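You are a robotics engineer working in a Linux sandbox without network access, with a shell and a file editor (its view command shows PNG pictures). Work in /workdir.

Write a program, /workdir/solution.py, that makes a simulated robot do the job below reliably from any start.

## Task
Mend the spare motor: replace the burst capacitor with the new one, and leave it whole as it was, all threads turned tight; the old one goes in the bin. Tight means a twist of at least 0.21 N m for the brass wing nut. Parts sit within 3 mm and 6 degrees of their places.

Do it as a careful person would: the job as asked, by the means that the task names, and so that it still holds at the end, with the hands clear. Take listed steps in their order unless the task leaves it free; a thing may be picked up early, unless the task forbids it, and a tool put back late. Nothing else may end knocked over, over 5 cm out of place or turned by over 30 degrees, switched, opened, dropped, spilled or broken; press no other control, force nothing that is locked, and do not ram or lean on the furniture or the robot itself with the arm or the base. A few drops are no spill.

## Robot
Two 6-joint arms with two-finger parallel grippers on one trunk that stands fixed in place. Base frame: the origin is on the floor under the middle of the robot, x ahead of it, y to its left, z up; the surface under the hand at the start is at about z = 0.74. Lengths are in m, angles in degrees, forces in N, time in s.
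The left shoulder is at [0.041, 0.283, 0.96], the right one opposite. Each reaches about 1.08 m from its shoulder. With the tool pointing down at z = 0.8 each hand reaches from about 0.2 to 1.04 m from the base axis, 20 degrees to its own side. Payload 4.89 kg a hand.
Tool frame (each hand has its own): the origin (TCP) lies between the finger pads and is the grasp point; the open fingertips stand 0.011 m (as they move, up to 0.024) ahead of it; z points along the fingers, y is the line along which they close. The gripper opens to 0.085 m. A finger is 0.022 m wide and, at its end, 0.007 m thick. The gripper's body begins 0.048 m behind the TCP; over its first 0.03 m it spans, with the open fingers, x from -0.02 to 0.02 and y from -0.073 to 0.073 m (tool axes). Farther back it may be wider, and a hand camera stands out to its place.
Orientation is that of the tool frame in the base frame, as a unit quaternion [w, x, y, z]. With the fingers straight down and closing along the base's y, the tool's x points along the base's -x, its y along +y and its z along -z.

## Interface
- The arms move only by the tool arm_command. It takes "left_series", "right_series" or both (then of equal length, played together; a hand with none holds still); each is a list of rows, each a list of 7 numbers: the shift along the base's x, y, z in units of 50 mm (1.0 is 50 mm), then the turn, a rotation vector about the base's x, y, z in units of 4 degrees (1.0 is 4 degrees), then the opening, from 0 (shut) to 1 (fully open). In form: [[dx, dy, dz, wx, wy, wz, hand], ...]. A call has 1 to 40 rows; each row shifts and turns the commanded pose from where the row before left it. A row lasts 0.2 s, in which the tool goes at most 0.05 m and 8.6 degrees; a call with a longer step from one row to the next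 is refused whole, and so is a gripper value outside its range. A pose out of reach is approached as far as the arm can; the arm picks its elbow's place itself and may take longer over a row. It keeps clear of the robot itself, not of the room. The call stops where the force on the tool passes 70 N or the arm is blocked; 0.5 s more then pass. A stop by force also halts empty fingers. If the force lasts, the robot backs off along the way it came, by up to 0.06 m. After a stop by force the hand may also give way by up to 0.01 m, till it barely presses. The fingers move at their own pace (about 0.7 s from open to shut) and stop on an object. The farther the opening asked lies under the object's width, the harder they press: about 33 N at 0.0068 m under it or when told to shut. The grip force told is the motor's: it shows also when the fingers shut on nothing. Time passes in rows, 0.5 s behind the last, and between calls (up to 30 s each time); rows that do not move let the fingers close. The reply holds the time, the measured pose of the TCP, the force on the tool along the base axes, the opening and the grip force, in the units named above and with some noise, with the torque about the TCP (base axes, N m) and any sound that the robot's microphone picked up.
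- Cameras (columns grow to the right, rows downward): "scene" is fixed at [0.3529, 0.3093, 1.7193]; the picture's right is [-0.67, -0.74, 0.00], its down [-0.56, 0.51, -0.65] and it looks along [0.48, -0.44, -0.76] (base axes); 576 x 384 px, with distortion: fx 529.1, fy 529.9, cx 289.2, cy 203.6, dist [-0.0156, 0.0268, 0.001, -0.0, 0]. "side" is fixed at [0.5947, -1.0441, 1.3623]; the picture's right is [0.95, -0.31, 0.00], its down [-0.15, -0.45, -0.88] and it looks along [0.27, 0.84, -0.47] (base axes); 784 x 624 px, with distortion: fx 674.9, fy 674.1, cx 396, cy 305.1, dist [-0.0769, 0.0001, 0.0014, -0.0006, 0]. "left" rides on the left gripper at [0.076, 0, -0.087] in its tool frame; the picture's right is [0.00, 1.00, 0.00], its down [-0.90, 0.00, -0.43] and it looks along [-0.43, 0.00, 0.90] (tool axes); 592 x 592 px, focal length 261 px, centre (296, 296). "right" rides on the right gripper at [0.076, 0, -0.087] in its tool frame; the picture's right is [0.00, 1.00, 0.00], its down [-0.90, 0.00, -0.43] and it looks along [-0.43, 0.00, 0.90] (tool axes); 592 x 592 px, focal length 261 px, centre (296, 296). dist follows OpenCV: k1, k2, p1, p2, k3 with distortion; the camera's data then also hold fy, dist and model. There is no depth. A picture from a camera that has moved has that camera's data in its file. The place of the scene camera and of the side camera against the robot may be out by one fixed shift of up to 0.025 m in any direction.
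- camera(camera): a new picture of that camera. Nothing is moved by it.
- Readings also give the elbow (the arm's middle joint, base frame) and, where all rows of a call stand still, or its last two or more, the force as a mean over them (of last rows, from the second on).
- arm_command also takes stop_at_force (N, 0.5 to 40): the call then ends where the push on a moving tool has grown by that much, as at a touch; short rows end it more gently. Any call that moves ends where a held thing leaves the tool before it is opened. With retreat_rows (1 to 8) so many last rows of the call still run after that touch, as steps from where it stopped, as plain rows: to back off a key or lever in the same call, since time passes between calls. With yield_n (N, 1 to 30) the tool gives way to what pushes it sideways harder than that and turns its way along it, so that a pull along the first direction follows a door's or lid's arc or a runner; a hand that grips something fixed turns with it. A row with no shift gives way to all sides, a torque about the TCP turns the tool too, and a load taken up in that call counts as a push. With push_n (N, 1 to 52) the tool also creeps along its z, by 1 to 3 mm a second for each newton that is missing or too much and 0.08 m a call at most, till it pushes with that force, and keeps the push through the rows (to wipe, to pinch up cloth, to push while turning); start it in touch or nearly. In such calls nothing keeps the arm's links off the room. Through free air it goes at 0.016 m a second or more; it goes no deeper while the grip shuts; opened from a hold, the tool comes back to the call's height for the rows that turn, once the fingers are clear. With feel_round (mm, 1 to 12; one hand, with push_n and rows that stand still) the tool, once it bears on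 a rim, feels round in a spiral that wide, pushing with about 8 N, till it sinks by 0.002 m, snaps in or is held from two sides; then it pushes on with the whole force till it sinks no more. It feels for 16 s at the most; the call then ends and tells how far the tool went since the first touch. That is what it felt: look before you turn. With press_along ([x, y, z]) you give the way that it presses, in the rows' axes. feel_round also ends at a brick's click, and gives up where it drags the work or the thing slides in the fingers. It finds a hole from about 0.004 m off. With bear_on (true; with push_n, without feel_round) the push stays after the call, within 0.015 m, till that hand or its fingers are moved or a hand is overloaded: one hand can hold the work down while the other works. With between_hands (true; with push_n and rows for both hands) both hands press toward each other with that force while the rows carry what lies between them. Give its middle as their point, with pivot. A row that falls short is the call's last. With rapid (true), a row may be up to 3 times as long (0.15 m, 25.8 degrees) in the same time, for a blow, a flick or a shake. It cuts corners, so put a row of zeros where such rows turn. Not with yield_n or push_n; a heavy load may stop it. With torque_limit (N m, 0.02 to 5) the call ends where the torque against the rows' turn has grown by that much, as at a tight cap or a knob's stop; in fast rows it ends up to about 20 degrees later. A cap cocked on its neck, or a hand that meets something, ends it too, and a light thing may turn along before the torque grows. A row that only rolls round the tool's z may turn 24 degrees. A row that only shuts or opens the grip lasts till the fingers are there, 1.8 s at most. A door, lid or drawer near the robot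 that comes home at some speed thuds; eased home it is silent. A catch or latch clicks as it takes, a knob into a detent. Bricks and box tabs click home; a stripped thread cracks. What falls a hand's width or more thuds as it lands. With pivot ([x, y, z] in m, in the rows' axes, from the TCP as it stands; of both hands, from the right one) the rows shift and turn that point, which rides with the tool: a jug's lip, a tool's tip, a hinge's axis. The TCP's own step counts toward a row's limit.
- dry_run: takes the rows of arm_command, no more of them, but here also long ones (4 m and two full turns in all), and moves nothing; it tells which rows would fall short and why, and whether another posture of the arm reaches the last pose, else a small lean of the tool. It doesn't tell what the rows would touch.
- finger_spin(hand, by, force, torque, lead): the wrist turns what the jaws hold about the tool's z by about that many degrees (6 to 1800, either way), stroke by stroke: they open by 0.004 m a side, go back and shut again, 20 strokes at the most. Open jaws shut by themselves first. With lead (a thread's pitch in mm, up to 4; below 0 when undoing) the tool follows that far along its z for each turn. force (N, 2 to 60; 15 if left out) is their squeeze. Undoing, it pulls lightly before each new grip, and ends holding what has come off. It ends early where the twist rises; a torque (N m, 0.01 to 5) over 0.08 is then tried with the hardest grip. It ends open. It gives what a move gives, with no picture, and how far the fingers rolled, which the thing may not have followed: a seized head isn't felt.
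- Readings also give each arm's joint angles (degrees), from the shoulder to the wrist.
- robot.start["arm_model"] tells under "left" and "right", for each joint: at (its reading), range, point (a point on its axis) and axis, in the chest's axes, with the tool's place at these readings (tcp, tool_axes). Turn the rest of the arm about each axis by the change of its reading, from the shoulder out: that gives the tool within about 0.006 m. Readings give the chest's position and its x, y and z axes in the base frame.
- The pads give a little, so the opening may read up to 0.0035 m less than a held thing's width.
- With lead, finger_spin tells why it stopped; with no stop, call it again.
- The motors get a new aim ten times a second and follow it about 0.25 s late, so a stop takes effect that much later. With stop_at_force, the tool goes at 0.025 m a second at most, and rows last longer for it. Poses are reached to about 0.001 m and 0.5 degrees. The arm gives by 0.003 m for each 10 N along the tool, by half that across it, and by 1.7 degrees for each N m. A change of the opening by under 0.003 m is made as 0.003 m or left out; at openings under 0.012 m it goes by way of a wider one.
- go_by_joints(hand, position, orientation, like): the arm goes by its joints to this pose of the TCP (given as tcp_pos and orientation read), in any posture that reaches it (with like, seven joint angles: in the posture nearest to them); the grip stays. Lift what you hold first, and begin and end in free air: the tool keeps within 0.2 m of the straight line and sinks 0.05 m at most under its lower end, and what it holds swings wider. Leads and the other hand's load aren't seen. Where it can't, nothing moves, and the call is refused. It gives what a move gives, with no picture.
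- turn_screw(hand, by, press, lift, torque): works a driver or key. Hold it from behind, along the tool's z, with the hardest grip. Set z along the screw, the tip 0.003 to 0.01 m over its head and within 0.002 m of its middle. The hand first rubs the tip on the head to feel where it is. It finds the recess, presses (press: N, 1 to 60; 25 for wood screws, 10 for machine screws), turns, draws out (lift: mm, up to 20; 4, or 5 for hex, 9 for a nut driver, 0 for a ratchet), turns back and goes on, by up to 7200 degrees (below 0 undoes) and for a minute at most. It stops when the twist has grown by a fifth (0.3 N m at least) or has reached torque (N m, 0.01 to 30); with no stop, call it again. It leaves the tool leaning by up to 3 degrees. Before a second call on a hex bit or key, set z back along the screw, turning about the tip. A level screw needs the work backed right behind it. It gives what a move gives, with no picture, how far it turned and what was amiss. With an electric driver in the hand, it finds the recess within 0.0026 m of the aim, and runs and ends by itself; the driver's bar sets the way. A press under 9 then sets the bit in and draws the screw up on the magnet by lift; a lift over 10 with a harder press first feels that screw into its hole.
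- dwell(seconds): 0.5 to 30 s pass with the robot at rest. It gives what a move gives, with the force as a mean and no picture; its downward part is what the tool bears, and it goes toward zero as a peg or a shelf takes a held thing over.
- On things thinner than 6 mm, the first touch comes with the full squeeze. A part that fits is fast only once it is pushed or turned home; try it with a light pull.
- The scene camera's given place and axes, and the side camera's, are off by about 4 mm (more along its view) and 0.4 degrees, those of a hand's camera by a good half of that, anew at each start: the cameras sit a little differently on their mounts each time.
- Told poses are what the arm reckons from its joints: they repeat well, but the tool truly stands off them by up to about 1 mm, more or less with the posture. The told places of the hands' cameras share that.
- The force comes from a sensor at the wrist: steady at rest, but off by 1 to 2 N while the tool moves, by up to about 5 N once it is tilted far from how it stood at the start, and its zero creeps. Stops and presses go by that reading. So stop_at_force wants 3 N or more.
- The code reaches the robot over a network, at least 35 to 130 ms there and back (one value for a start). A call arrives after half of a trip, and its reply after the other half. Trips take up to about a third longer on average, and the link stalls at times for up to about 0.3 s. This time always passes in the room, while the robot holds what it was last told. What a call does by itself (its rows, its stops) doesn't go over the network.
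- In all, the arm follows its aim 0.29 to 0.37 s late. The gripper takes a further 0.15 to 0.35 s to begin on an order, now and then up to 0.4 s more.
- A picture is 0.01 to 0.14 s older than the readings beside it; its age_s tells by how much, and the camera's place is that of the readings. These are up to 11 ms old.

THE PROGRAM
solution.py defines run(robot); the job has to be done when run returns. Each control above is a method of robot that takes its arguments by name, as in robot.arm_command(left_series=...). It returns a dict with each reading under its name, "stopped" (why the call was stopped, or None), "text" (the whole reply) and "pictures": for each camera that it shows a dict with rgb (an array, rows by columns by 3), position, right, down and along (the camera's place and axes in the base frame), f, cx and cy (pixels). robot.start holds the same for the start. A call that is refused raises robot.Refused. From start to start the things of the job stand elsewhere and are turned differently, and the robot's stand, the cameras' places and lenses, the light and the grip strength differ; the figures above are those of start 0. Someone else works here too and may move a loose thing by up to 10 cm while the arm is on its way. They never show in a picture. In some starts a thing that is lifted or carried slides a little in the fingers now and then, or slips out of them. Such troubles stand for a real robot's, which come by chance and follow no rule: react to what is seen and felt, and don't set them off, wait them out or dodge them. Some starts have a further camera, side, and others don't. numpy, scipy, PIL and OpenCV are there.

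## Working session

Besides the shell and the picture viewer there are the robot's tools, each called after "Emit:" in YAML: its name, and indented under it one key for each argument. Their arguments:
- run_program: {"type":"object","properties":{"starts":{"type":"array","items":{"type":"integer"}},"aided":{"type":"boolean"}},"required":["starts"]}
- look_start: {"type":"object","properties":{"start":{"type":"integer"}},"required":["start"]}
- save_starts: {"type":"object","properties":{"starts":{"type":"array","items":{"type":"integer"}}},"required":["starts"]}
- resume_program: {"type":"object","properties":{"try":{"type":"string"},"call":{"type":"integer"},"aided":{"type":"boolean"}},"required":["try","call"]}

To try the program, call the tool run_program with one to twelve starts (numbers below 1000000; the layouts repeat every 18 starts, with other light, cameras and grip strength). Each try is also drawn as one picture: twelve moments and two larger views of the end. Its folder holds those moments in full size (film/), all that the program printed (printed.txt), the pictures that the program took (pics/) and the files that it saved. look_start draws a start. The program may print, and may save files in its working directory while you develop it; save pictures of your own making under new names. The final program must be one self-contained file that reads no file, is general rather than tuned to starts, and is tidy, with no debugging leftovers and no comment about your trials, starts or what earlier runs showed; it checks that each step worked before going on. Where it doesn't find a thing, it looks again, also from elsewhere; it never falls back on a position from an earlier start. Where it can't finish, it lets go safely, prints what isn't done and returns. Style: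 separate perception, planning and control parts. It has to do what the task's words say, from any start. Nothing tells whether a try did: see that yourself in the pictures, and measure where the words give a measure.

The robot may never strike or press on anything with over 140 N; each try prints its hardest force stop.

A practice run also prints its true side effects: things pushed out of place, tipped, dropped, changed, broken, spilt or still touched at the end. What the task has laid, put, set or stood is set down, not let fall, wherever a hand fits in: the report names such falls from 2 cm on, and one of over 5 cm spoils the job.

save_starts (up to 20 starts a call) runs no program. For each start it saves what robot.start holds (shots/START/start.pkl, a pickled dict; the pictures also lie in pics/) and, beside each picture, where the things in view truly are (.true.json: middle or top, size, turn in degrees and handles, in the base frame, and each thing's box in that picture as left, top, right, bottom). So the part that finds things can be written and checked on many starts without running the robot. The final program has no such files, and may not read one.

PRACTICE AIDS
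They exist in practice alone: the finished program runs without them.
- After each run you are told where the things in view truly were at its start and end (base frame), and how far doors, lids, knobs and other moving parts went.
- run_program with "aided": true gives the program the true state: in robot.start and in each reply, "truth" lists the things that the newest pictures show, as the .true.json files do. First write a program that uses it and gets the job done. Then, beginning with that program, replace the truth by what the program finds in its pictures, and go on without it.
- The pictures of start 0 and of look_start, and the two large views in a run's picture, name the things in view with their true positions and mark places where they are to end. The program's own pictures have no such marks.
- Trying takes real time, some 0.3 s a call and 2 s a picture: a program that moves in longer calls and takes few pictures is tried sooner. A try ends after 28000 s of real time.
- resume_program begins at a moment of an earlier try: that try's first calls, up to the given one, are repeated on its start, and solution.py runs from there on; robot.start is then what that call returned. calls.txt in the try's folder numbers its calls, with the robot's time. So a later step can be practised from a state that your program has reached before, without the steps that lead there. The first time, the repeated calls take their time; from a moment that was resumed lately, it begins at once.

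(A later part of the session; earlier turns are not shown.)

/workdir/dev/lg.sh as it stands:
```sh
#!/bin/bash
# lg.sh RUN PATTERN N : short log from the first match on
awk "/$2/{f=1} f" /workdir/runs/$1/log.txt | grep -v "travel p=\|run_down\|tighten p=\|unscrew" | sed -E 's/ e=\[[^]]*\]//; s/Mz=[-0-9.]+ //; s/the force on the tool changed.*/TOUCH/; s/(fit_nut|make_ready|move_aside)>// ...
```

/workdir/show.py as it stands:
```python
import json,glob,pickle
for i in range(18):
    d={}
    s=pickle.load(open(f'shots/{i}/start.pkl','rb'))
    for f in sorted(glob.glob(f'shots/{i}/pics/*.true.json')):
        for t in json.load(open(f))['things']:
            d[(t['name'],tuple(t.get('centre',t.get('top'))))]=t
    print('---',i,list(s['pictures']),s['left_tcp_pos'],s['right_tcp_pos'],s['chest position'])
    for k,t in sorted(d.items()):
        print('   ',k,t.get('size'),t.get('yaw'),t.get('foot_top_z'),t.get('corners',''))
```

Emit:
run_program:
  starts: [204,205,206,207,208,209,210,211,212,213,214,215]
  aided: true

```text
start 204: the program ran to its end; ended at 882 s after 322 calls; force stops 0; side effects: none; picture: runs/047_start204/film.png
truly, at the start (base frame, m): new capacitor middle [0.616, -0.158, 0.789], turned 143.0 degrees; green terminal hood middle [0.755, -0.05, 0.881], turned -90.0 degrees; brass wing nut middle [0.755, 0.006, 0.9], turned -90.0 degrees; brass wing nut middle [0.755, -0.106, 0.9], turned -90.0 degrees; burst capacitor middle [0.753, -0.05, 0.813], turned -90.0 degrees; scrap tray top [0.744, 0.282, 0.744], turned -57.0 degrees; green motor lead middle [0.81, -0.105, 0.829]; bin middle [0.744, 0.282, 0.765], turned -57.0 degrees
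truly, at the end (base frame, m): 
  trouble: the right wing nut slipped out of the fingers 233
  trouble: the burst capacitor slipped out of the fingers 559
  trouble: no hand can get at the burst capacitor 625
  trouble: no hand can get at the burst capacitor 686
  trouble: no hand can get at the burst capacitor 745
  trouble: no hand can get at the burst capacitor 805
  trouble: no hand can get at the burst capacitor 864
Stopped because no hand can get at the burst capacitor. Not done: put the burst capacitor in the bin; seat the new capacitor; push on the right terminal; push on the left terminal; put the hood back; tighten the right wing nut; tighten the left wing nut; check that both wing nuts stay tight.

start 205: the program ran to its end; ended at 1916 s after 754 calls; force stops 0; side effects: none; picture: runs/047_start205/film.png
truly, at the start (base frame, m): new capacitor middle [0.725, -0.314, 0.789], turned -18.0 degrees; green terminal hood middle [0.805, -0.1, 0.881], turned -90.0 degrees; brass wing nut middle [0.805, -0.044, 0.9], turned -90.0 degrees; brass wing nut middle [0.805, -0.156, 0.9], turned -90.0 degrees; burst capacitor middle [0.803, -0.1, 0.813], turned -90.0 degrees; scrap tray top [0.815, 0.18, 0.744], turned -100.0 degrees; bin middle [0.815, 0.18, 0.765], turned -100.0 degrees
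truly, at the end (base frame, m): new capacitor middle [0.803, -0.1, 0.813], turned -90.0 degrees; green terminal hood middle [0.805, -0.1, 0.881], turned -90.0 degrees; brass wing nut middle [0.805, -0.044, 0.9], turned 79.0 degrees; brass wing nut middle [0.805, -0.156, 0.9], turned -108.0 degrees; burst capacitor middle [0.815, 0.179, 0.793], turned -93.0 degrees; scrap tray top [0.815, 0.18, 0.744], turned -100.0 degrees
  trouble: the left wing nut slipped out of the fingers 1021
  trouble: the left wing nut does not take its thread 1124
  trouble: the left wing nut does not take its thread 1278
  trouble: the left wing nut does not take its thread 1437
  trouble: the jaws missed the left wing nut 1540

start 206: the program ran to its end; ended at 1338 s after 543 calls; force stops 0; side effects: none; picture: runs/047_start206/film.png
truly, at the start (base frame, m): new capacitor middle [0.662, -0.042, 0.789], turned -46.0 degrees; green terminal hood middle [0.755, -0.1, 0.881], turned -90.0 degrees; brass wing nut middle [0.755, -0.044, 0.9], turned -90.0 degrees; brass wing nut middle [0.755, -0.156, 0.9], turned -90.0 degrees; burst capacitor middle [0.753, -0.1, 0.813], turned -90.0 degrees; scrap tray top [0.841, 0.245, 0.744], turned -112.0 degrees; green motor lead middle [0.81, -0.155, 0.829]
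truly, at the end (base frame, m): new capacitor middle [0.753, -0.1, 0.813], turned -90.0 degrees; green terminal hood middle [0.755, -0.1, 0.881], turned -90.0 degrees; brass wing nut middle [0.755, -0.044, 0.9], turned -100.0 degrees; brass wing nut middle [0.755, -0.156, 0.9], turned -100.0 degrees; burst capacitor middle [0.853, 0.248, 0.793], turned -90.0 degrees; scrap tray top [0.841, 0.245, 0.744], turned -112.0 degrees
  trouble: the new capacitor slipped out of the fingers 604

start 207: the program ran to its end; ended at 1395 s after 569 calls; force stops 0; side effects: none; picture: runs/047_start207/film.png
truly, at the start (base frame, m): new capacitor middle [0.728, -0.283, 0.789], turned 179.0 degrees; green terminal hood middle [0.755, -0.05, 0.881], turned -90.0 degrees; brass wing nut middle [0.755, 0.006, 0.9], turned -90.0 degrees; brass wing nut middle [0.755, -0.106, 0.9], turned -90.0 degrees; burst capacitor middle [0.753, -0.05, 0.813], turned -90.0 degrees; scrap tray top [0.863, 0.227, 0.744], turned -113.0 degrees; green motor lead middle [0.81, -0.105, 0.829]; black motor lead middle [0.81, 0.005, 0.829]; bin middle [0.863, 0.227, 0.765], turned -113.0 degrees
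truly, at the end (base frame, m): new capacitor middle [0.753, -0.05, 0.813], turned -90.0 degrees; green terminal hood middle [0.755, -0.05, 0.881], turned -90.0 degrees; brass wing nut middle [0.755, 0.006, 0.9], turned 41.0 degrees; brass wing nut middle [0.755, -0.106, 0.9], turned -102.0 degrees; burst capacitor middle [0.863, 0.226, 0.793], turned -90.0 degrees; scrap tray top [0.863, 0.227, 0.744], turned -113.0 degrees
  trouble: the hood slipped out of the fingers 798

start 208: the program ran to its end; ended at 1360 s after 546 calls; force stops 0; side effects: none; picture: runs/047_start208/film.png
truly, at the start (base frame, m): new capacitor middle [0.726, -0.028, 0.789], turned -70.0 degrees; green terminal hood middle [0.805, 0.0, 0.881], turned -90.0 degrees; brass wing nut middle [0.805, 0.056, 0.9], turned -90.0 degrees; brass wing nut middle [0.805, -0.056, 0.9], turned -90.0 degrees; burst capacitor middle [0.803, 0.0, 0.813], turned -90.0 degrees; scrap tray top [0.905, 0.337, 0.744], turned -71.0 degrees
truly, at the end (base frame, m): new capacitor middle [0.803, 0.0, 0.813], turned -90.0 degrees; green terminal hood middle [0.805, 0.0, 0.881], turned -91.0 degrees; brass wing nut middle [0.805, 0.056, 0.9], turned 49.0 degrees; brass wing nut middle [0.805, -0.056, 0.9], turned -103.0 degrees; burst capacitor middle [0.89, 0.341, 0.793], turned -90.0 degrees; scrap tray top [0.905, 0.337, 0.744], turned -71.0 degrees

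start 209: the program ran to its end; ended at 1334 s after 543 calls; force stops 0; side effects: none; picture: runs/047_start209/film.png
truly, at the start (base frame, m): new capacitor middle [0.731, 0.032, 0.789], turned 160.0 degrees; green terminal hood middle [0.855, 0.0, 0.881], turned -90.0 degrees; brass wing nut middle [0.855, 0.056, 0.9], turned -90.0 degrees; brass wing nut middle [0.855, -0.056, 0.9], turned -90.0 degrees; burst capacitor middle [0.853, 0.0, 0.813], turned -90.0 degrees; scrap tray top [0.928, 0.32, 0.744], turned -111.0 degrees
truly, at the end (base frame, m): new capacitor middle [0.853, 0.0, 0.813], turned -89.0 degrees; green terminal hood middle [0.856, 0.0, 0.881], turned -90.0 degrees; brass wing nut middle [0.855, 0.056, 0.9], turned 47.0 degrees; brass wing nut middle [0.855, -0.056, 0.9], turned -97.0 degrees; burst capacitor middle [0.94, 0.323, 0.793], turned -89.0 degrees; scrap tray top [0.928, 0.32, 0.744], turned -111.0 degrees

start 210: the program ran to its end; ended at 1362 s after 569 calls; force stops 0; side effects: none; picture: runs/047_start210/film.png
truly, at the start (base frame, m): new capacitor middle [0.884, -0.492, 0.789], turned -114.0 degrees; green terminal hood middle [0.855, -0.15, 0.881], turned -90.0 degrees; brass wing nut middle [0.855, -0.094, 0.9], turned -90.0 degrees; brass wing nut middle [0.855, -0.206, 0.9], turned -90.0 degrees; burst capacitor middle [0.853, -0.15, 0.813], turned -90.0 degrees; scrap tray top [0.799, 0.121, 0.744], turned -103.0 degrees
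truly, at the end (base frame, m): new capacitor middle [0.853, -0.15, 0.813], turned -90.0 degrees; green terminal hood middle [0.854, -0.149, 0.881], turned -90.0 degrees; black push-on terminal middle [0.855, -0.138, 0.866], turned -90.0 degrees; green push-on terminal middle [0.855, -0.162, 0.866], turned -90.0 degrees; brass wing nut middle [0.855, -0.094, 0.9], turned -106.0 degrees; brass wing nut middle [0.855, -0.206, 0.9], turned -110.0 degrees; burst capacitor middle [0.807, 0.111, 0.793], turned -135.0 degrees; scrap tray top [0.799, 0.121, 0.744], turned -103.0 degrees
  trouble: the new capacitor slipped out of the fingers 617

start 211: the program ran to its end; ended at 1282 s after 546 calls; force stops 0; side effects: none; picture: runs/047_start211/film.png
truly, at the start (base frame, m): new capacitor middle [0.691, -0.275, 0.789], turned -169.0 degrees; green terminal hood middle [0.755, -0.05, 0.881], turned -90.0 degrees; brass wing nut middle [0.755, 0.006, 0.9], turned -90.0 degrees; brass wing nut middle [0.755, -0.106, 0.9], turned -90.0 degrees; burst capacitor middle [0.753, -0.05, 0.813], turned -90.0 degrees; scrap tray top [0.797, 0.296, 0.744], turned -99.0 degrees; green motor lead middle [0.81, -0.105, 0.829]
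truly, at the end (base frame, m): new capacitor middle [0.753, -0.05, 0.813], turned -90.0 degrees; green terminal hood middle [0.755, -0.051, 0.881], turned -90.0 degrees; brass wing nut middle [0.755, 0.006, 0.9], turned 38.0 degrees; brass wing nut middle [0.755, -0.106, 0.9], turned -96.0 degrees; burst capacitor middle [0.797, 0.296, 0.793], turned -90.0 degrees; scrap tray top [0.797, 0.296, 0.744], turned -99.0 degrees

start 212: the program ran to its end; ended at 1288 s after 540 calls; force stops 0; side effects: none; picture: runs/047_start212/film.png
truly, at the start (base frame, m): new capacitor middle [0.816, -0.417, 0.789], turned 102.0 degrees; green terminal hood middle [0.805, -0.1, 0.881], turned -90.0 degrees; brass wing nut middle [0.805, -0.044, 0.9], turned -90.0 degrees; brass wing nut middle [0.805, -0.156, 0.9], turned -90.0 degrees; burst capacitor middle [0.803, -0.1, 0.813], turned -90.0 degrees; scrap tray top [0.913, 0.185, 0.744], turned -116.0 degrees
truly, at the end (base frame, m): new capacitor middle [0.803, -0.1, 0.813], turned -90.0 degrees; green terminal hood middle [0.805, -0.101, 0.881], turned -90.0 degrees; brass wing nut middle [0.805, -0.044, 0.9], turned -97.0 degrees; brass wing nut middle [0.805, -0.156, 0.9], turned -105.0 degrees; burst capacitor middle [0.926, 0.191, 0.793], turned -90.0 degrees; scrap tray top [0.913, 0.185, 0.744], turned -116.0 degrees

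start 213: the program ran to its end; ended at 1445 s after 610 calls; force stops 0; side effects: none; picture: runs/047_start213/film.png
truly, at the start (base frame, m): new capacitor middle [0.86, -0.283, 0.789], turned 135.0 degrees; green terminal hood middle [0.855, -0.05, 0.881], turned -90.0 degrees; brass wing nut middle [0.855, 0.006, 0.9], turned -90.0 degrees; brass wing nut middle [0.855, -0.106, 0.9], turned -90.0 degrees; burst capacitor middle [0.853, -0.05, 0.813], turned -90.0 degrees; scrap tray top [0.873, 0.293, 0.744], turned -67.0 degrees
truly, at the end (base frame, m): new capacitor middle [0.853, -0.05, 0.813], turned -90.0 degrees; green terminal hood middle [0.855, -0.051, 0.881], turned -90.0 degrees; brass wing nut middle [0.855, 0.006, 0.9], turned 43.0 degrees; brass wing nut middle [0.855, -0.106, 0.9], turned -104.0 degrees; burst capacitor middle [0.872, 0.292, 0.793], turned -91.0 degrees; scrap tray top [0.873, 0.293, 0.744], turned -67.0 degrees
  trouble: the left wing nut slipped out of the fingers 381
  trouble: the new capacitor slipped out of the fingers 618

start 214: the program ran to its end; ended at 1402 s after 571 calls; force stops 0; side effects: none; picture: runs/047_start214/film.png
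truly, at the start (base frame, m): new capacitor middle [0.691, -0.169, 0.789], turned 101.0 degrees; green terminal hood middle [0.805, 0.0, 0.881], turned -90.0 degrees; brass wing nut middle [0.805, 0.056, 0.9], turned -90.0 degrees; brass wing nut middle [0.805, -0.056, 0.9], turned -90.0 degrees; burst capacitor middle [0.803, 0.0, 0.813], turned -90.0 degrees; scrap tray top [0.932, 0.327, 0.744], turned -105.0 degrees; green motor lead middle [0.86, -0.055, 0.829]
truly, at the end (base frame, m): new capacitor middle [0.803, -0.001, 0.813], turned -90.0 degrees; green terminal hood middle [0.806, -0.001, 0.881], turned -90.0 degrees; brass wing nut middle [0.805, 0.056, 0.9], turned 45.0 degrees; brass wing nut middle [0.805, -0.056, 0.9], turned -102.0 degrees; burst capacitor middle [0.932, 0.326, 0.793], turned -90.0 degrees; scrap tray top [0.932, 0.327, 0.744], turned -105.0 degrees
  trouble: the left wing nut slipped out of the fingers 385
  trouble: the hood slipped out of the fingers 786

start 215: the program ran to its end; ended at 1383 s after 540 calls; force stops 0; side effects: none; picture: runs/047_start215/film.png
truly, at the start (base frame, m): new capacitor middle [0.855, -0.218, 0.789], turned -103.0 degrees; green terminal hood middle [0.855, 0.05, 0.881], turned -90.0 degrees; brass wing nut middle [0.855, 0.106, 0.9], turned -90.0 degrees; brass wing nut middle [0.855, -0.006, 0.9], turned -90.0 degrees; burst capacitor middle [0.853, 0.05, 0.813], turned -90.0 degrees; scrap tray top [0.868, 0.364, 0.744], turned -96.0 degrees
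truly, at the end (base frame, m): new capacitor middle [0.853, 0.05, 0.813], turned -90.0 degrees; green terminal hood middle [0.855, 0.05, 0.881], turned -90.0 degrees; brass wing nut middle [0.855, 0.106, 0.9], turned 45.0 degrees; brass wing nut middle [0.855, -0.006, 0.9], turned -98.0 degrees; burst capacitor middle [0.879, 0.372, 0.793], turned -90.0 degrees; scrap tray top [0.868, 0.364, 0.744], turned -96.0 degrees
```

```bash
cd /workdir; dev/lg.sh 047_start204 "STEP 7" 34 220; awk '/STEP 7/{f=1} f' runs/047_start204/log.txt | grep "travel" | sed -n 3,6p | cut -c1-240
```

```text
STEP 7 put the burst capacitor in the bin call 210 state 7
  LOOK 033_l_scrap_old-examine bin 
  LOOK 034_l_scrap_old-examine bin 
  find bin (0.015, 0.015) [744.5 283.2 738.4] y-56.6 t0 [0.76] 0.2s 
547 l scrap_old>take>grip p=[755.1 -50.5 868. ] yaw=-90.0 lean=[ 0.3 -0.2] F=[-0.4, -0.7, 0.2] w=62.4   
549 l scrap_old>take>grip>creep p=[754.9 -50.5 847.5] yaw=-90.0 lean=[ 0.3 -0.2] F=[0.1, 0.6, 0.4] w=62.4   
552 l scrap_old>take>grip>set_jaws p=[754.9 -50.6 847.7] yaw=-90.0 lean=[ 0.3 -0.3] F=[-0.2, 0.4, 0.5] w=44.8   
554 l scrap_old>lift p=[755.4 -50.3 878.8] yaw=-90.0 lean=[ 0.3 -0.2] F=[-0.2, -0.1, -1.9] w=44.8 h=31.1  
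  TROUBLE the burst capacitor slipped out of the fingers
562 l recover>back_off p=[639.1 -11.  951. ] yaw=-90.2 lean=[-0.  -0.3] F=[-0.8, 0.4, -1.7] w=0.0   
STEP 7 put the burst capacitor in the bin call 222 state 27
  LOOK 035_l_scrap_old-examine bin 
  LOOK 036_l_scrap_old-examine bin 
  find bin (0.015, 0.015) [744.5 283.1 738.6] y-56.6 t0 [0.79] 0.2s 
  LOOK 037_r_scrap_old-examine burst capacitor 
  LOOK 038_r_scrap_old-examine burst capacitor 
  find burst capacitor (0.015, 0.015) None [0.02, 0.06, 0.04, 0.06, 0.09, 0.11] 2.2s 
  find burst capacitor (0.13, 0.13) [ 667.4 -124.9  760.2] y149.1 t89 [0.22, 0.13, 0.22, 0.17, 0.15, 0.14, 0.26, 0.11, 0.22, 0.16, 0.15, 0.12, 0.13, 0.23] 7.6s 
  LOOK 039_r_scrap_old-examine burst capacitor 
  LOOK 040_r_scrap_old-examine burst capacitor 
  find burst capacitor (0.015, 0.015) [ 667.6 -124.2  760.6] y148.7 t90 [0.17, 0.45] 0.5s 
  LOOK 041_r_scrap_old-tell_sides_apart burst capacitor 
  LOOK 042_r_scrap_old-examine burst capacitor 
  LOOK 043_r_scrap_old-examine burst capacitor 
  find burst capacitor (0.015, 0.015) [591.3 -81.2 760.4] y-32.0 t89 [0.17, 0.47] 0.5s 
  LOOK 044_r_scrap_old-tell_sides_apart burst capacitor 
  TROUBLE no hand can get at the burst capacitor
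638 r recover>back_off p=[599.5 -85.9 901.4] yaw=-29.8 lean=[ 0.1 -0. ] F=[0.7, -1.2, -0.4] w=85.1   
STEP 7 put the burst capacitor in the bin call 244 state 47
  LOOK 045_l_scrap_old-examine bin 
  LOOK 046_l_scrap_old-examine bin 
  find bin (0.015, 0.015) [744.4 283.1 738.5] y-56.6 t0 [0.8] 0.2s 
  LOOK 047_r_scrap_old-examine burst capacitor 
  LOOK 048_r_scrap_old-examine burst capacitor 
546 l scrap_old>take>grip>travel p=[755.  -50.5 892.3] e=[ 0.4  0.  -0.5] yaw=-90.0 lean=[ 0.3 -0.2] F=[-0.4, 0.8, -1.2] Mz=0.01 w=62.4   
558 l scrap_old>bring>travel p=[639.1 -10.8 911.4] e=[0. 0. 0.] yaw=-90.2 lean=[-0.2 -0.2] F=[-0.8, -0.1, -0.3] Mz=0.0 w=33.9 h=63.7  the held thing left the tool; the commanded pose is now the 
559 l scrap_old>bring>travel p=[639.1 -10.9 911.5] e=[ 0.  -0.1  0.1] yaw=-90.2 lean=[-0.  -0.3] F=[-1.1, -0.2, -0.5] Mz=0.0 w=0.0 h=63.8  
569 l scrap_old>examine>views_of>travel p=[760.7 310.4 881.1] e=[ 0.6  0.1 -0.1] yaw=59.7 lean=[0.1 0.1] F=[-0.5, 0.4, -0.5] Mz=0.01 w=85.1   
```

View /workdir/runs/047_start204/film.png

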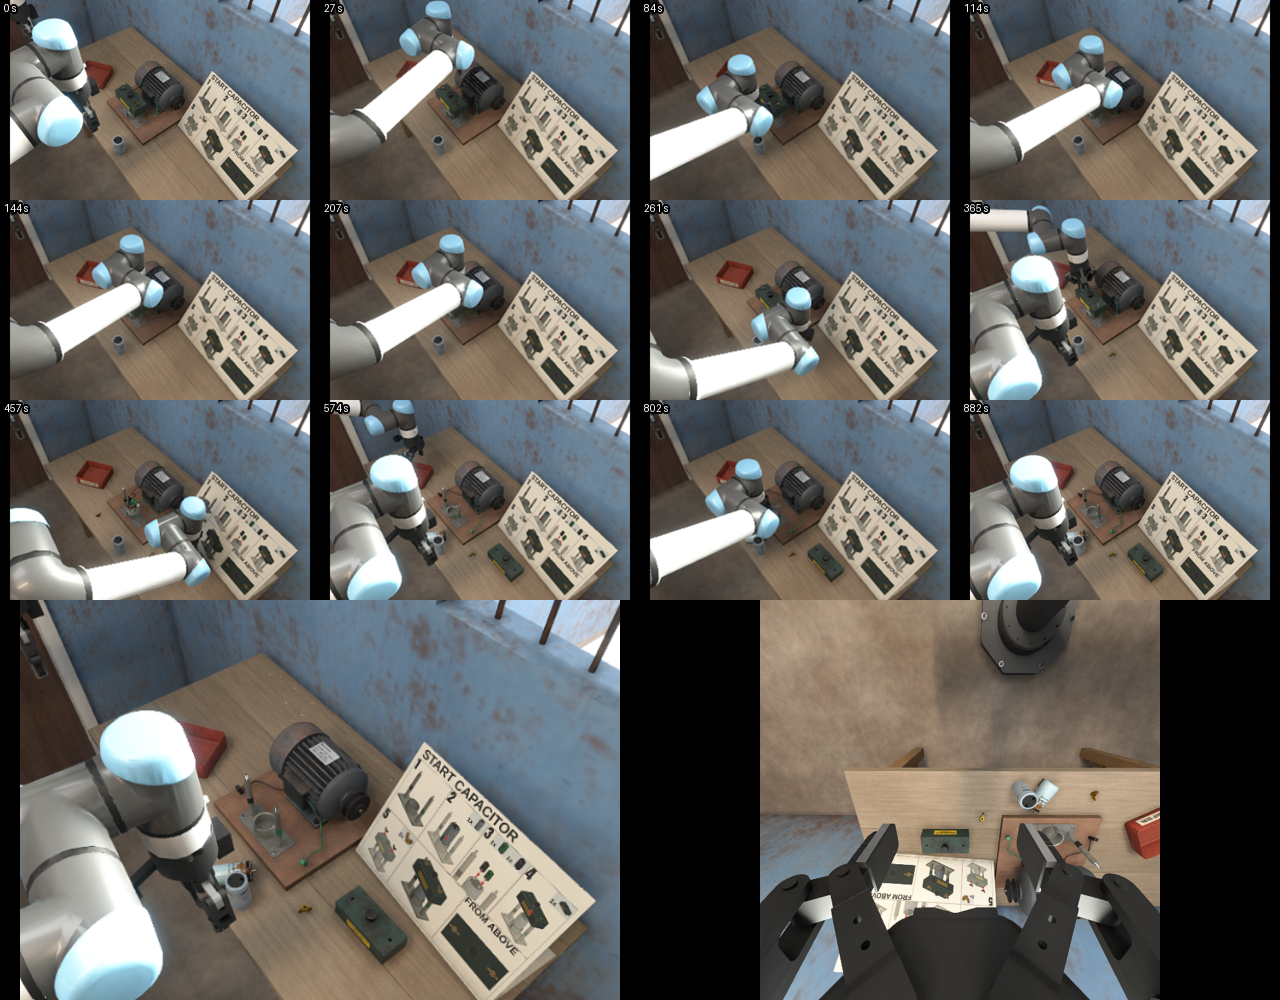

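```bash
cd /workdir && awk '/STEP 13/{f=1} f' runs/047_start205/log.txt | grep -v "travel p=" | sed -E 's/ e=\[[^]]*\]//; s/the force on the tool changed.*/TOUCH/; s/(fit_nut|make_ready|move_aside)>//g; s/lean=\[[^]]*\] //' | cut -c1-170 | head -120
```

```text
STEP 13 tighten the left wing nut call 391 state 13
  LOOK 066_l_fit_nut-examine left wing nut [([0.683, 0.007, 0.749], 180.0, 0), ([0.805, -0.156, 0.9], -93.0, 0)]
  LOOK 067_l_fit_nut-examine left wing nut [([0.683, 0.007, 0.749], 180.0, 0), ([0.805, -0.156, 0.9], -93.0, 0)]
  find left wing nut (0.015, 0.015) [682.6   7.8 740. ] y-0.2 t0 [0.7] 0.2s ERR [-0.4  0.8 -0. ] -0.2
  LOOK 068_r_fit_nut-grip left wing nut [([0.683, 0.007, 0.749], 180.0, 0), ([0.805, -0.156, 0.9], -93.0, 0)]
  adjusted left wing nut [683.    7.5 740. ] y0.2 t0 [0.78] 0.1s ERR [-0.   0.5 -0. ] 0.2
1008 r take>grip p=[681.8   8.  785.1] yaw=0.1 F=[0.0, -0.5, 0.4] Mz=0.02 w=40.1   
1010 r take>grip>creep p=[681.9   8.  765.6] yaw=0.1 F=[-0.8, -0.6, 0.8] Mz=0.01 w=40.1   
1011 r take>grip>creep p=[682.9   7.5 765.6] yaw=0.1 F=[-0.5, -0.6, 0.5] Mz=0.01 w=40.1   
1013 r take>grip>set_jaws p=[682.9   7.5 765.6] yaw=0.6 F=[-0.6, -0.7, 0.7] Mz=0.01 w=12.9   
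1015 r insert>lift p=[682.9   7.8 785.5] yaw=0.6 F=[-0.1, -0.4, -0.4] Mz=-0.01 w=12.9 h=-132.0  
  TROUBLE the left wing nut slipped out of the fingers
1024 r recover>back_off p=[ 754.4  -22.3 1001.5] yaw=69.2 F=[-0.3, -0.4, 0.1] Mz=0.0 w=0.0   
STEP 13 tighten the left wing nut call 408 state 33
  LOOK 069_r_fit_nut-examine left wing nut 
  LOOK 070_r_fit_nut-examine left wing nut 
  find left wing nut (0.015, 0.015) None [0.06, 0.06, 0.06, 0.07, 0.01, 0.03, 0.03, 0.04] 1.3s 
  find left wing nut (0.13, 0.13) [703.3 -27.8 740.9] y8.5 t0 [0.62, 0.24, 0.23, 0.2, 0.2, 0.12, 0.42, 0.42, 0.24, 0.41, 0.13, 0.14, 0.43, 0.27] 15.0s 
  LOOK 071_r_fit_nut-examine left wing nut 
  LOOK 072_r_fit_nut-examine left wing nut 
  find left wing nut (0.015, 0.015) [703.6 -26.  741.2] y24.2 t0 [0.42, 0.26, 0.26, 0.24] 1.1s 
  LOOK 073_r_fit_nut-grip left wing nut 
  adjusted left wing nut [708.2 -24.7 741.2] y30.5 t0 [0.34] 0.1s 
1068 r take>grip p=[707.7 -25.9 787.1] yaw=30.7 F=[-0.1, -0.1, 0.4] Mz=0.01 w=40.1   
1070 r take>grip>creep p=[707.7 -26.1 767.3] yaw=30.7 F=[-0.1, 0.0, 1.0] Mz=0.0 w=40.1   
1072 r take>grip>creep p=[708.4 -25.2 766.4] yaw=30.2 F=[-0.2, 0.4, 0.3] Mz=0.02 w=40.1   
1073 r take>grip>creep p=[708.2 -23.8 767.4] yaw=30.7 F=[-0.4, -0.3, -0.1] Mz=0.01 w=40.1   
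1075 r take>grip>set_jaws p=[708.2 -23.9 767.4] yaw=30.7 F=[-0.3, -0.2, 0.0] Mz=0.01 w=12.2   
1077 r insert>lift p=[708.3 -24.  787.4] yaw=30.7 F=[-0.5, 0.1, -0.3] Mz=0.0 w=12.2 h=-130.7  
  LOOK 074_r_fit_nut-bring left wing nut [([0.808, -0.049, 0.925], 102.0, 180), ([0.805, -0.156, 0.9], -93.0, 0)]
  held left wing nut [-0.  -0.  -0.1] 27.0 [0.3, 0.33] 0.1s ERR [-2.6  5.1  1.3] -11.5
1085 r insert>bring>creep p=[805.  -43.4 935.7] yaw=144.7 F=[-0.1, 0.1, 0.1] Mz=0.02 w=12.2 h=17.7  
1086 r insert>bring>creep p=[805.2 -43.6 934.8] yaw=144.7 F=[-0.1, -0.5, -0.2] Mz=0.02 w=12.2 h=16.8  
1088 r insert>lower p=[804.2 -42.7 924.8] yaw=144.7 F=[-0.8, 2.3, 0.7] Mz=0.01 w=12.2 h=6.8  TOUCH
1090 r press p=[804.5 -41.4 921.3] yaw=144.8 F=[-1.9, 5.4, 4.1] Mz=0.01 w=12.2 h=3.3  
1094 r run_down p=[807.2 -47.1 919.5] yaw=-62.8 F=[3.3, -6.5, 5.0] Mz=0.02 w=12.2 h=1.5  
1098 r run_down>regrip_nut p=[805.1 -43.8 916.1] yaw=117.5 F=[-0.2, -0.2, 0.1] Mz=0.0 w=40.1 h=-1.9  
1100 r run_down>regrip_nut p=[805.9 -44.  920.7] yaw=117.5 F=[-0.1, -0.2, -0.3] Mz=0.0 w=11.9 h=2.8  
1104 r run_down p=[806.2 -43.8 920.6] yaw=-62.5 F=[2.4, 1.7, 5.2] Mz=0.01 w=11.9 h=2.7  
1107 r run_down>regrip_nut p=[805.8 -43.7 918.1] yaw=117.3 F=[-0.3, -0.3, 0.0] Mz=0.01 w=40.1 h=0.2  
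1109 r run_down>regrip_nut p=[805.8 -43.8 920.2] yaw=117.3 F=[-0.2, -0.1, -0.3] Mz=-0.01 w=11.9 h=2.3  
1113 r run_down p=[806.  -44.  920.2] yaw=-62.4 F=[-0.2, -0.3, 0.4] Mz=0.0 w=11.9 h=2.3  
1116 r run_down>regrip_nut p=[806.1 -44.1 920.3] yaw=117.6 F=[0.0, 0.0, 0.0] Mz=0.01 w=40.1 h=2.4  
1118 r run_down>regrip_nut p=[806.1 -44.1 918.8] yaw=117.5 F=[-0.2, 0.1, 0.1] Mz=0.01 w=12.2 h=0.9  
1121 r run_down p=[805.9 -43.7 919.3] yaw=-62.6 F=[-0.2, 0.1, 0.3] Mz=0.01 w=12.2 h=1.4  
1122 r run_down>comes_free p=[806.  -43.7 922.2] yaw=-62.5 F=[-0.3, -0.4, 0.3] Mz=0.0 w=12.2 h=4.3  
1124 r run_down>lift p=[805.9 -43.9 935.9] yaw=-62.5 F=[-0.3, -0.2, 0.1] Mz=0.0 w=12.2 h=18.0  
  TROUBLE the left wing nut does not take its thread
1126 r recover>lift p=[805.9 -43.9 935.9] yaw=-62.5 F=[-0.4, -0.1, -0.1] Mz=0.0 w=12.2 h=18.0  
  LOOK 075_r_recover left wing nut [([0.807, -0.046, 0.918], 100.0, 177), ([0.805, -0.156, 0.9], -93.0, 0)]
  held left wing nut [ 0.1 -0.   0.1] 17.0 [0.28, 0.28] 0.1s ERR [-1.1  2.1  0.8] 0.6
  LOOK 076_r_recover-bring left wing nut [([0.685, 0.008, 0.803], 163.0, 177), ([0.805, -0.156, 0.9], -93.0, 0)]
  held left wing nut [ 0.   0.1 -0. ] 1.3 [0.22, 0.22] 0.1s ERR [-2.4  0.1  0.4] 1.2
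1134 r recover>park>set_down>bring>creep p=[682.9   7.8 812.6] yaw=-1.3 F=[0.0, 0.1, 0.5] Mz=0.0 w=11.9 h=-105.4  
1135 r recover>park>set_down>bring>creep p=[682.2   6.9 811.4] yaw=-1.3 F=[0.4, -0.3, 0.5] Mz=0.02 w=11.9 h=-106.6  
1136 r recover>park>set_down>bring>creep p=[682.7   7.9 812.4] yaw=-1.3 F=[-0.2, -0.3, 0.4] Mz=0.01 w=11.9 h=-105.6  
1140 r recover>park>set_down>lower p=[683.2   7.9 767.4] yaw=-1.3 F=[0.0, -0.4, 1.1] Mz=0.02 w=11.9 h=-150.6  TOUCH
1142 r recover>park>set_down>let_go>set_jaws p=[683.2   7.9 767.5] yaw=-1.3 F=[0.0, -0.5, 0.8] Mz=0.01 w=40.1   
1145 r recover>park>set_down>let_go>back_off p=[682.9   7.7 807.6] yaw=-1.3 F=[0.1, -0.2, -0.2] Mz=-0.01 w=40.1   
STEP 13 tighten the left wing nut call 452 state 53
  LOOK 077_l_fit_nut-examine left wing nut [([0.686, 0.008, 0.749], 161.0, 180), ([0.805, -0.156, 0.9], -93.0, 0)]
  LOOK 078_l_fit_nut-examine left wing nut [([0.686, 0.008, 0.749], 161.0, 180), ([0.805, -0.156, 0.9], -93.0, 0)]
  find left wing nut (0.015, 0.015) [686.6   6.7 741. ] y-17.2 t0 [0.36] 0.2s ERR [ 0.6 -1.3  1. ] 1.8
  LOOK 079_r_fit_nut-grip left wing nut [([0.686, 0.008, 0.749], 161.0, 180), ([0.805, -0.156, 0.9], -93.0, 0)]
  adjusted left wing nut [691.2   6.3 741. ] y-18.6 t0 [0.42] 0.1s ERR [ 5.2 -1.7  1. ] 0.4
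1180 r take>grip p=[691.5   6.4 785.9] yaw=-18.5 F=[-0.2, -0.5, 0.4] Mz=0.0 w=40.5   
1182 r take>grip>creep p=[691.6   6.6 766.2] yaw=-18.5 F=[0.3, -0.3, 0.4] Mz=0.0 w=40.5   
1183 r take>grip>creep p=[691.    6.  767.1] yaw=-18.5 F=[-0.1, 0.1, 0.9] Mz=0.01 w=40.5   
1185 r take>grip>set_jaws p=[691.    6.1 767. ] yaw=-18.5 F=[0.0, -0.2, 0.4] Mz=0.01 w=12.9   
1187 r insert>lift p=[691.1   5.9 786.7] yaw=-18.5 F=[-0.2, -0.1, 0.1] Mz=-0.01 w=12.9 h=-131.1  
  LOOK 080_r_fit_nut-bring left wing nut [([0.807, -0.049, 0.925], -63.0, 180), ([0.805, -0.156, 0.9], -93.0, 0)]
  held left wing nut [-0.1 -0.  -0.3] 0.7 [0.37, 0.38] 0.1s ERR [-2.4  5.1  0.9] -0.6
1196 r insert>bring>creep p=[804.9 -43.9 934.7] yaw=118.0 F=[0.1, -0.3, 0.7] Mz=0.01 w=12.9 h=17.2  
1198 r insert>lower p=[804.7 -43.4 926.8] yaw=118.0 F=[-0.3, 0.4, 0.3] Mz=0.0 w=12.9 h=9.3  TOUCH
1207 r insert>press p=[801.7 -39.2 917.6] yaw=117.7 F=[1.1, -0.5, 0.5] Mz=0.01 w=12.9 h=0.1  it sank and bears again, or is held from two sides; the comm
1208 r insert>lower p=[801.7 -39.2 917.6] yaw=117.7 F=[0.4, -0.3, 1.2] Mz=0.0 w=12.9 h=0.1  TOUCH
1210 r insert>lift p=[801.7 -39.1 937.9] yaw=117.7 F=[-0.5, -0.3, 0.1] Mz=-0.01 w=12.9 h=20.4  
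  LOOK 081_r_fit_nut-bring left wing nut [([0.807, -0.05, 0.925], -63.0, 180), ([0.805, -0.156, 0.9], -93.0, 0)]
  held left wing nut [-0.1 -0.  -0.3] 0.1 [0.36, 0.36] 0.1s ERR [-2.4  5.7  1.1] 0.4
1214 r insert>bring>creep p=[804.4 -44.5 934.5] yaw=118.2 F=[0.3, 0.0, 0.6] Mz=0.01 w=12.9 h=17.3  
1216 r insert>bring>creep p=[805.9 -44.2 934.1] yaw=118.7 F=[0.0, -0.3, 0.5] Mz=0.01 w=12.9 h=16.9  
1217 r insert>bring>creep p=[804.9 -44.5 934. ] yaw=118.2 F=[0.3, -0.5, 0.3] Mz=0.01 w=12.9 h=16.8  
1218 r insert>lower p=[804.6 -43.9 927.1] yaw=118.2 F=[-0.9, 0.1, 0.8] Mz=0.01 w=12.9 h=9.9  TOUCH
1225 r insert>press p=[802.9 -38.7 917.3] yaw=118.2 F=[0.0, -0.6, 1.1] Mz=0.0 w=12.9 h=0.1  it sank and bears again, or is held from two sides; the comm
1227 r insert>lower p=[802.9 -38.7 917.3] yaw=118.3 F=[-0.3, -0.2, 1.3] Mz=0.0 w=12.9 h=0.1  TOUCH
1229 r insert>lift p=[802.4 -38.8 937.4] yaw=118.3 F=[0.1, 0.1, -0.3] Mz=-0.01 w=12.9 h=20.2  
  LOOK 082_r_fit_nut-bring left wing nut [([0.808, -0.049, 0.925], -62.0, 180), ([0.805, -0.156, 0.9], -93.0, 0)]
  held left wing nut [-0.1 -0.  -0.2] 0.1 [0.37, 0.36] 0.1s ERR [-2.6  5.1  0.8] -0.6
1233 r insert>bring>creep p=[805.4 -44.2 934.3] yaw=118.2 F=[0.1, -0.2, 0.8] Mz=0.0 w=12.9 h=17.3  
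1234 r insert>lower p=[805.2 -43.8 927. ] yaw=118.2 F=[-0.6, 1.1, 1.0] Mz=0.02 w=12.9 h=10.0  TOUCH
1238 r insert>press p=[803.7 -41.4 918.2] yaw=118.4 F=[-0.2, 0.0, 1.7] Mz=0.0 w=12.9 h=1.2  it sank and bears again, or is held from two sides; the comm
1239 r insert>lower p=[803.6 -41.4 918.2] yaw=118.4 F=[-0.4, -0.2, 1.7] Mz=0.0 w=12.9 h=1.2  TOUCH
1242 r press p=[803.8 -41.3 918.2] yaw=118.4 F=[-0.1, -0.5, 4.9] Mz=0.0 w=12.9 h=1.2  
1245 r run_down p=[804.6 -39.  917.5] yaw=-62.2 F=[3.5, 2.6, 3.2] Mz=0.03 w=12.2 h=0.5  
1249 r run_down>regrip_nut p=[803.2 -40.6 914.9] yaw=117.7 F=[0.1, 0.1, -0.1] Mz=0.0 w=40.1 h=-2.1  
1252 r run_down>regrip_nut p=[804.3 -39.2 918.8] yaw=117.7 F=[1.5, 2.0, 0.2] Mz=-0.01 w=11.9 h=0.9  
1256 r run_down p=[805.8 -48.3 918.9] yaw=-62.5 F=[-1.6, -18.9, 6.4] Mz=0.02 w=11.9 h=1.0  
1259 r run_down>regrip_nut p=[804.3 -39.7 916.8] yaw=117.9 F=[0.0, -0.3, 1.0] Mz=0.01 w=40.1 h=-1.1  
1262 r run_down>regrip_nut p=[807.6 -44.1 918.1] yaw=117.7 F=[7.2, 1.6, 0.3] Mz=0.0 w=11.9 h=0.2  
1266 r run_down p=[806.  -47.7 918.4] yaw=-62.3 F=[0.3, -8.3, 2.5] Mz=0.01 w=11.9 h=0.5  
1269 r run_down>regrip_nut p=[805.1 -44.  918. ] yaw=117.9 F=[0.2, -0.2, 0.8] Mz=0.0 w=40.1 h=0.1  
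1271 r run_down>regrip_nut p=[805.  -43.9 918. ] yaw=117.7 F=[0.4, 0.0, 0.7] Mz=0.0 w=11.9 h=0.1  
1275 r run_down p=[805.2 -44.  918. ] yaw=-62.5 F=[0.1, 0.7, 0.7] Mz=0.0 w=11.9 h=0.1  
1276 r run_down>comes_free p=[805.3 -43.8 921. ] yaw=-62.4 F=[0.1, -0.1, 0.5] Mz=-0.01 w=11.9 h=3.1  
1278 r run_down>lift p=[805.4 -44.  936.2] yaw=-62.4 F=[0.0, -0.1, 0.0] Mz=-0.01 w=11.9 h=18.3  
  TROUBLE the left wing nut does not take its thread
1279 r recover>lift p=[805.4 -44.  936.2] yaw=-62.4 F=[0.0, -0.4, -0.1] Mz=0.0 w=11.9 h=18.3  
  LOOK 083_r_recover left wing nut [([0.806, -0.046, 0.919], 99.0, 176), ([0.805, -0.156, 0.9], -93.0, 0)]
  held left wing nut [0.1 0.  0.2] 17.8 [0.27, 0.27] 0.1s ERR [-0.7  2.1  0. ] 0.9
  LOOK 084_r_recover-bring left wing nut [([0.685, 0.007, 0.803], 162.0, 176), ([0.805, -0.156, 0.9], -93.0, 0)]
  held left wing nut [-0. -0. -0.] 0.3 [0.24, 0.23] 0.1s ERR [-2.   0.1 -0. ] 0.5
1287 r recover>park>set_down>bring>creep p=[682.8   7.2 812.1] yaw=-0.1 F=[0.2, -0.1, 0.7] Mz=0.01 w=11.9 h=-105.9  
1291 r recover>park>set_down>lower p=[683.1   7.3 766.7] yaw=-0.1 F=[0.0, 0.1, 0.9] Mz=0.02 w=11.9 h=-151.3  TOUCH
1293 r recover>park>set_down>let_go>set_jaws p=[683.1   7.3 766.7] yaw=-0.1 F=[0.3, -0.3, 0.8] Mz=0.01 w=40.1   
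1296 r recover>park>set_down>let_go>back_off p=[682.9   7.1 806.6] yaw=-0.1 F=[-0.3, -0.2, 0.0] Mz=-0.01 w=40.1   
STEP 13 tighten the left wing nut call 508 state 73
  LOOK 085_l_fit_nut-examine left wing nut 
  LOOK 086_l_fit_nut-examine left wing nut 
  find left wing nut (0.015, 0.015) [686.5   5.7 741.2] y-17.2 t0 [0.36] 0.2s 
  LOOK 087_r_fit_nut-grip left wing nut 
```

```bash
cd /workdir && awk '/state 93/{f=1} f' runs/047_start205/log.txt | grep -v "travel p=\|run_down\|tighten p" | sed -E 's/ e=\[[^]]*\]//; s/the force on the tool changed.*/TOUCH/; s/(fit_nut|make_ready|move_aside)>//g; s/F=\[[^]]*\] Mz=[-0-9.]* //' | cut -c1-170 | head -70; cat dev/show.py
```

```text
STEP 13 tighten the left wing nut call 563 state 93
  LOOK 093_l_fit_nut-examine left wing nut [([0.683, 0.008, 0.749], 160.0, 180), ([0.805, -0.156, 0.9], -93.0, 0)]
  LOOK 094_l_fit_nut-examine left wing nut [([0.683, 0.008, 0.749], 160.0, 180), ([0.805, -0.156, 0.9], -93.0, 0)]
  find left wing nut (0.015, 0.015) [684.1   6.4 740.8] y-17.6 t0 [0.35] 0.2s ERR [ 1.1 -1.6  0.8] 2.4
  LOOK 095_r_fit_nut-grip left wing nut [([0.683, 0.008, 0.749], 160.0, 180), ([0.805, -0.156, 0.9], -93.0, 0)]
  adjusted left wing nut [688.6   5.9 740.8] y-19.8 t0 [0.42] 0.1s ERR [ 5.6 -2.1  0.8] 0.2
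1490 r take>grip p=[688.9   5.4 786.8] yaw=-19.5 lean=[-0.2 -0.2] w=40.5   
1492 r take>grip>creep p=[688.7   5.4 766.6] yaw=-19.5 lean=[-0.2 -0.2] w=40.5   
1493 r take>grip>set_jaws p=[688.7   5.4 766.5] yaw=-19.5 lean=[-0.2 -0.2] w=12.9   
1496 r insert>lift p=[688.6   5.6 786.3] yaw=-19.5 lean=[-0.2 -0.2] w=12.9 h=-131.2  
  LOOK 096_r_fit_nut-bring left wing nut [([0.808, -0.05, 0.925], -63.0, 179), ([0.805, -0.156, 0.9], -93.0, 0)]
  held left wing nut [-0.1 -0.  -0.4] 0.1 [0.36, 0.36] 0.1s ERR [-2.2  4.8  0.9] 0.3
1504 r insert>bring>creep p=[805.4 -45.1 933.6] yaw=117.3 lean=[ 0.5 -0. ] w=12.9 h=16.5  
1506 r insert>bring>creep p=[805.5 -43.7 933.8] yaw=117.3 lean=[0.2 0.3] w=12.9 h=16.7  
1508 r insert>lower p=[805.2 -43.5 927.1] yaw=117.3 lean=[0.2 0.3] w=12.9 h=10.0  TOUCH
1514 r insert>press p=[802.7 -38.3 917.3] yaw=117.5 lean=[ 0.2 -0.1] w=12.9 h=0.2  it sank and bears again, or is held from two sides; the comm
1516 r insert>lower p=[802.6 -38.3 917.3] yaw=117.5 lean=[ 0.2 -0.1] w=12.9 h=0.2  TOUCH
1518 r insert>lift p=[802.1 -38.2 936.4] yaw=117.5 lean=[ 0.2 -0.1] w=12.9 h=19.3  
  LOOK 097_r_fit_nut-bring left wing nut [([0.808, -0.049, 0.924], -63.0, 180), ([0.805, -0.156, 0.9], -93.0, 0)]
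  held left wing nut [-0.1  0.  -0.3] 0.2 [0.35, 0.37] 0.1s ERR [-2.7  5.   1.5] 0.6
1522 r insert>bring>creep p=[805.4 -44.  933.6] yaw=117.5 lean=[ 0.2 -0.1] w=12.9 h=16.8  
1524 r insert>lower p=[805.2 -43.5 926.6] yaw=117.5 lean=[ 0.3 -0. ] w=12.9 h=9.8  TOUCH
1526 r insert>press p=[803.7 -40.8 918.2] yaw=117.4 lean=[0.7 0.3] w=12.9 h=1.4  it sank and bears again, or is held from two sides; the comm
1528 r insert>lower p=[803.6 -40.9 918.2] yaw=117.4 lean=[0.7 0.3] w=12.9 h=1.4  TOUCH
1530 r press p=[803.7 -40.8 918.2] yaw=117.3 lean=[0.7 0.1] w=12.9 h=1.4  
  TROUBLE the jaws missed the left wing nut
1541 r recover>lower p=[803.9 -40.6 918.5] yaw=117.7 lean=[-0.3  0. ] w=7.5 h=0.6  TOUCH
1543 r recover>let_go>set_jaws p=[804.7 -39.8 919.5] yaw=117.7 lean=[-0.3  0. ] w=40.5   
1546 r recover>let_go>back_off p=[804.5 -40.  958.7] yaw=117.7 lean=[-0.3  0. ] w=40.5   
STEP 13 tighten the left wing nut call 596 state 113
  LOOK 098_r_fit_nut-examine left wing nut [([0.789, -0.035, 0.897], -169.0, 90), ([0.805, -0.156, 0.9], -93.0, 0)]
  LOOK 099_r_fit_nut-examine left wing nut [([0.789, -0.035, 0.897], -169.0, 90), ([0.805, -0.156, 0.9], -93.0, 0)]
  find left wing nut (0.015, 0.015) [787.8 -25.9 897.6] y30.5 t90 [0.29, 0.28, 0.0, 0.0, 0.0, 0.08, 0.71, 0.54, 0.0, 0.0, 0.11] 1.8s ERR [0.4 0.5 0.8] 19.5
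  LOOK 100_r_fit_nut-grip left wing nut [([0.789, -0.035, 0.897], -169.0, 90), ([0.805, -0.156, 0.9], -93.0, 0)]
  adjusted left wing nut [787.9 -26.  897.6] y31.1 t90 [0.67] 0.1s ERR [0.6 0.4 0.8] 20.1
1573 r grip p=[793.  -54.7 935.4] yaw=-78.9 lean=[29.4  5.8] w=40.1   
1575 r grip>creep p=[791.1 -44.6 918.1] yaw=-78.9 lean=[29.4  6. ] w=40.1   
1576 r grip>creep p=[791.7 -43.8 919.1] yaw=-78.9 lean=[29.4  5.8] w=40.1   
1578 r grip>set_jaws p=[791.8 -43.9 921.2] yaw=-78.9 lean=[29.6  5.5] w=8.2   
1580 r lift p=[791.8 -44.1 938.8] yaw=-78.9 lean=[29.4  5.7] w=8.2 h=23.3  
  LOOK 101_r_fit_nut-bring left wing nut [([0.693, -0.049, 0.767], -84.0, 22), ([0.805, -0.156, 0.9], -93.0, 0)]
  held left wing nut [5.5 0.4 4.9] 21.5 [0.15, 0.36] 0.1s ERR [ 1.2  8.6 -0.6] -7.6
1591 r park>set_down>bring>creep p=[676.9 -49.  788.7] yaw=20.2 lean=[ 18.5 -40.9] w=8.2 h=-134.4  
1593 r park>set_down>lower p=[676.9 -48.6 772.9] yaw=20.3 lean=[ 18.5 -40.9] w=8.2 h=-150.2  TOUCH
1594 r park>set_down>let_go>set_jaws p=[676.8 -48.6 772.9] yaw=20.2 lean=[ 18.5 -40.9] w=40.5   
1597 r park>set_down>let_go>back_off p=[651.3 -60.1 801.2] yaw=20.2 lean=[ 18.5 -40.9] w=40.5   
  LOOK 102_r_fit_nut-examine left wing nut [([0.694, -0.046, 0.749], -63.0, 0), ([0.805, -0.156, 0.9], -93.0, 0)]
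  LOOK 103_r_fit_nut-examine left wing nut [([0.694, -0.046, 0.749], -63.0, 0), ([0.805, -0.156, 0.9], -93.0, 0)]
  find left wing nut (0.015, 0.015) [694.6 -45.3 740.6] y-62.1 t0 [0.68, 0.3] 0.6s ERR [0.6 0.7 0.6] 0.9
  LOOK 104_r_fit_nut-grip left wing nut [([0.694, -0.046, 0.749], -63.0, 0), ([0.805, -0.156, 0.9], -93.0, 0)]
  adjusted left wing nut [694.4 -45.5 740.6] y-62.4 t0 [0.73] 0.1s ERR [0.4 0.5 0.6] 0.6
1613 r take>grip p=[693.3 -45.5 786.3] yaw=-62.7 lean=[-0.3 -0.1] w=40.1   
1616 r take>grip>creep p=[693.6 -45.4 766.8] yaw=-62.7 lean=[-0.3 -0.1] w=40.1   
1617 r take>grip>creep p=[694.9 -45.  766.4] yaw=-62.1 lean=[0.1 0.4] w=40.1   
1618 r take>grip>creep p=[693.9 -45.9 766.4] yaw=-62.5 lean=[ 0.1 -0.5] w=40.1   
1620 r take>grip>set_jaws p=[693.9 -45.9 766.4] yaw=-62.5 lean=[ 0.1 -0.5] w=12.9   
1622 r insert>lift p=[694.  -45.9 786.5] yaw=-62.5 lean=[ 0.1 -0.5] w=12.9 h=-131.2  
  LOOK 105_r_fit_nut-bring left wing nut [([0.804, -0.044, 0.925], 117.0, 0), ([0.805, -0.156, 0.9], -93.0, 0)]
  held left wing nut [0.1 0.1 0.1] 0.3 [0.75, 0.75] 0.1s ERR [0.3 0.1 0.2] -0.1
1632 r insert>bring>creep p=[804.4 -43.7 934.2] yaw=117.6 lean=[0.1 0.6] w=12.9 h=16.4  
1634 r insert>bring>creep p=[805.9 -43.6 935.3] yaw=117.6 lean=[0.1 0.6] w=12.9 h=17.5  
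1635 r insert>bring>creep p=[804.2 -43.6 934. ] yaw=118.2 lean=[-0.6  0.5] w=12.9 h=16.2  
1636 r insert>lower p=[804.5 -43.5 927.2] yaw=118.2 lean=[-0.6  0.5] w=12.9 h=9.4  TOUCH
1641 r insert>press p=[805.2 -43.4 923.4] yaw=118.2 lean=[-0.9  0.5] w=12.9 h=5.6  it sank and bears again, or is held from two sides; the comm
1642 r insert>lower p=[805.2 -43.4 923.4] yaw=118.2 lean=[-0.9  0.5] w=12.9 h=5.6  TOUCH
1645 r press p=[805.2 -43.4 923.4] yaw=118.2 lean=[-0.8  0.5] w=12.9 h=5.6  
1788 r let_go>set_jaws p=[805.1 -44.  917.5] yaw=59.0 lean=[-0.1 -0.1] w=40.5   
1791 r let_go>back_off p=[805.4 -44.  957.2] yaw=59.0 lean=[-0.1 -0.1] w=40.5   
  LOOK 106_r_fit_nut-examine left wing nut [([0.805, -0.044, 0.9], 82.0, 0), ([0.805, -0.156, 0.9], -93.0, 0)]
  LOOK 107_r_fit_nut-examine left wing nut [([0.805, -0.044, 0.9], 82.0, 0), ([0.805, -0.156, 0.9], -93.0, 0)]
exec(open('/workdir/dev/data.py').read())
# show.py RUN n1 n2 ... : crops around the middle of these views
run='/workdir/runs/'+sys.argv[1]; ims=[];L=[]
for n in sys.argv[2:]:
    f=glob.glob(f'{run}/v{int(n):03d}*.png')[0]; im=cv2.imread(f)[60:420,116:476]
    ims.append(cv2.resize((255*(im/255.)**0.8).astype(np.uint8),(600,600),interpolation=cv2.INTER_CUBIC)); L.append(os.path.basename(f))
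sheet(ims,min(3,len(ims)),'a',labels=L)
```

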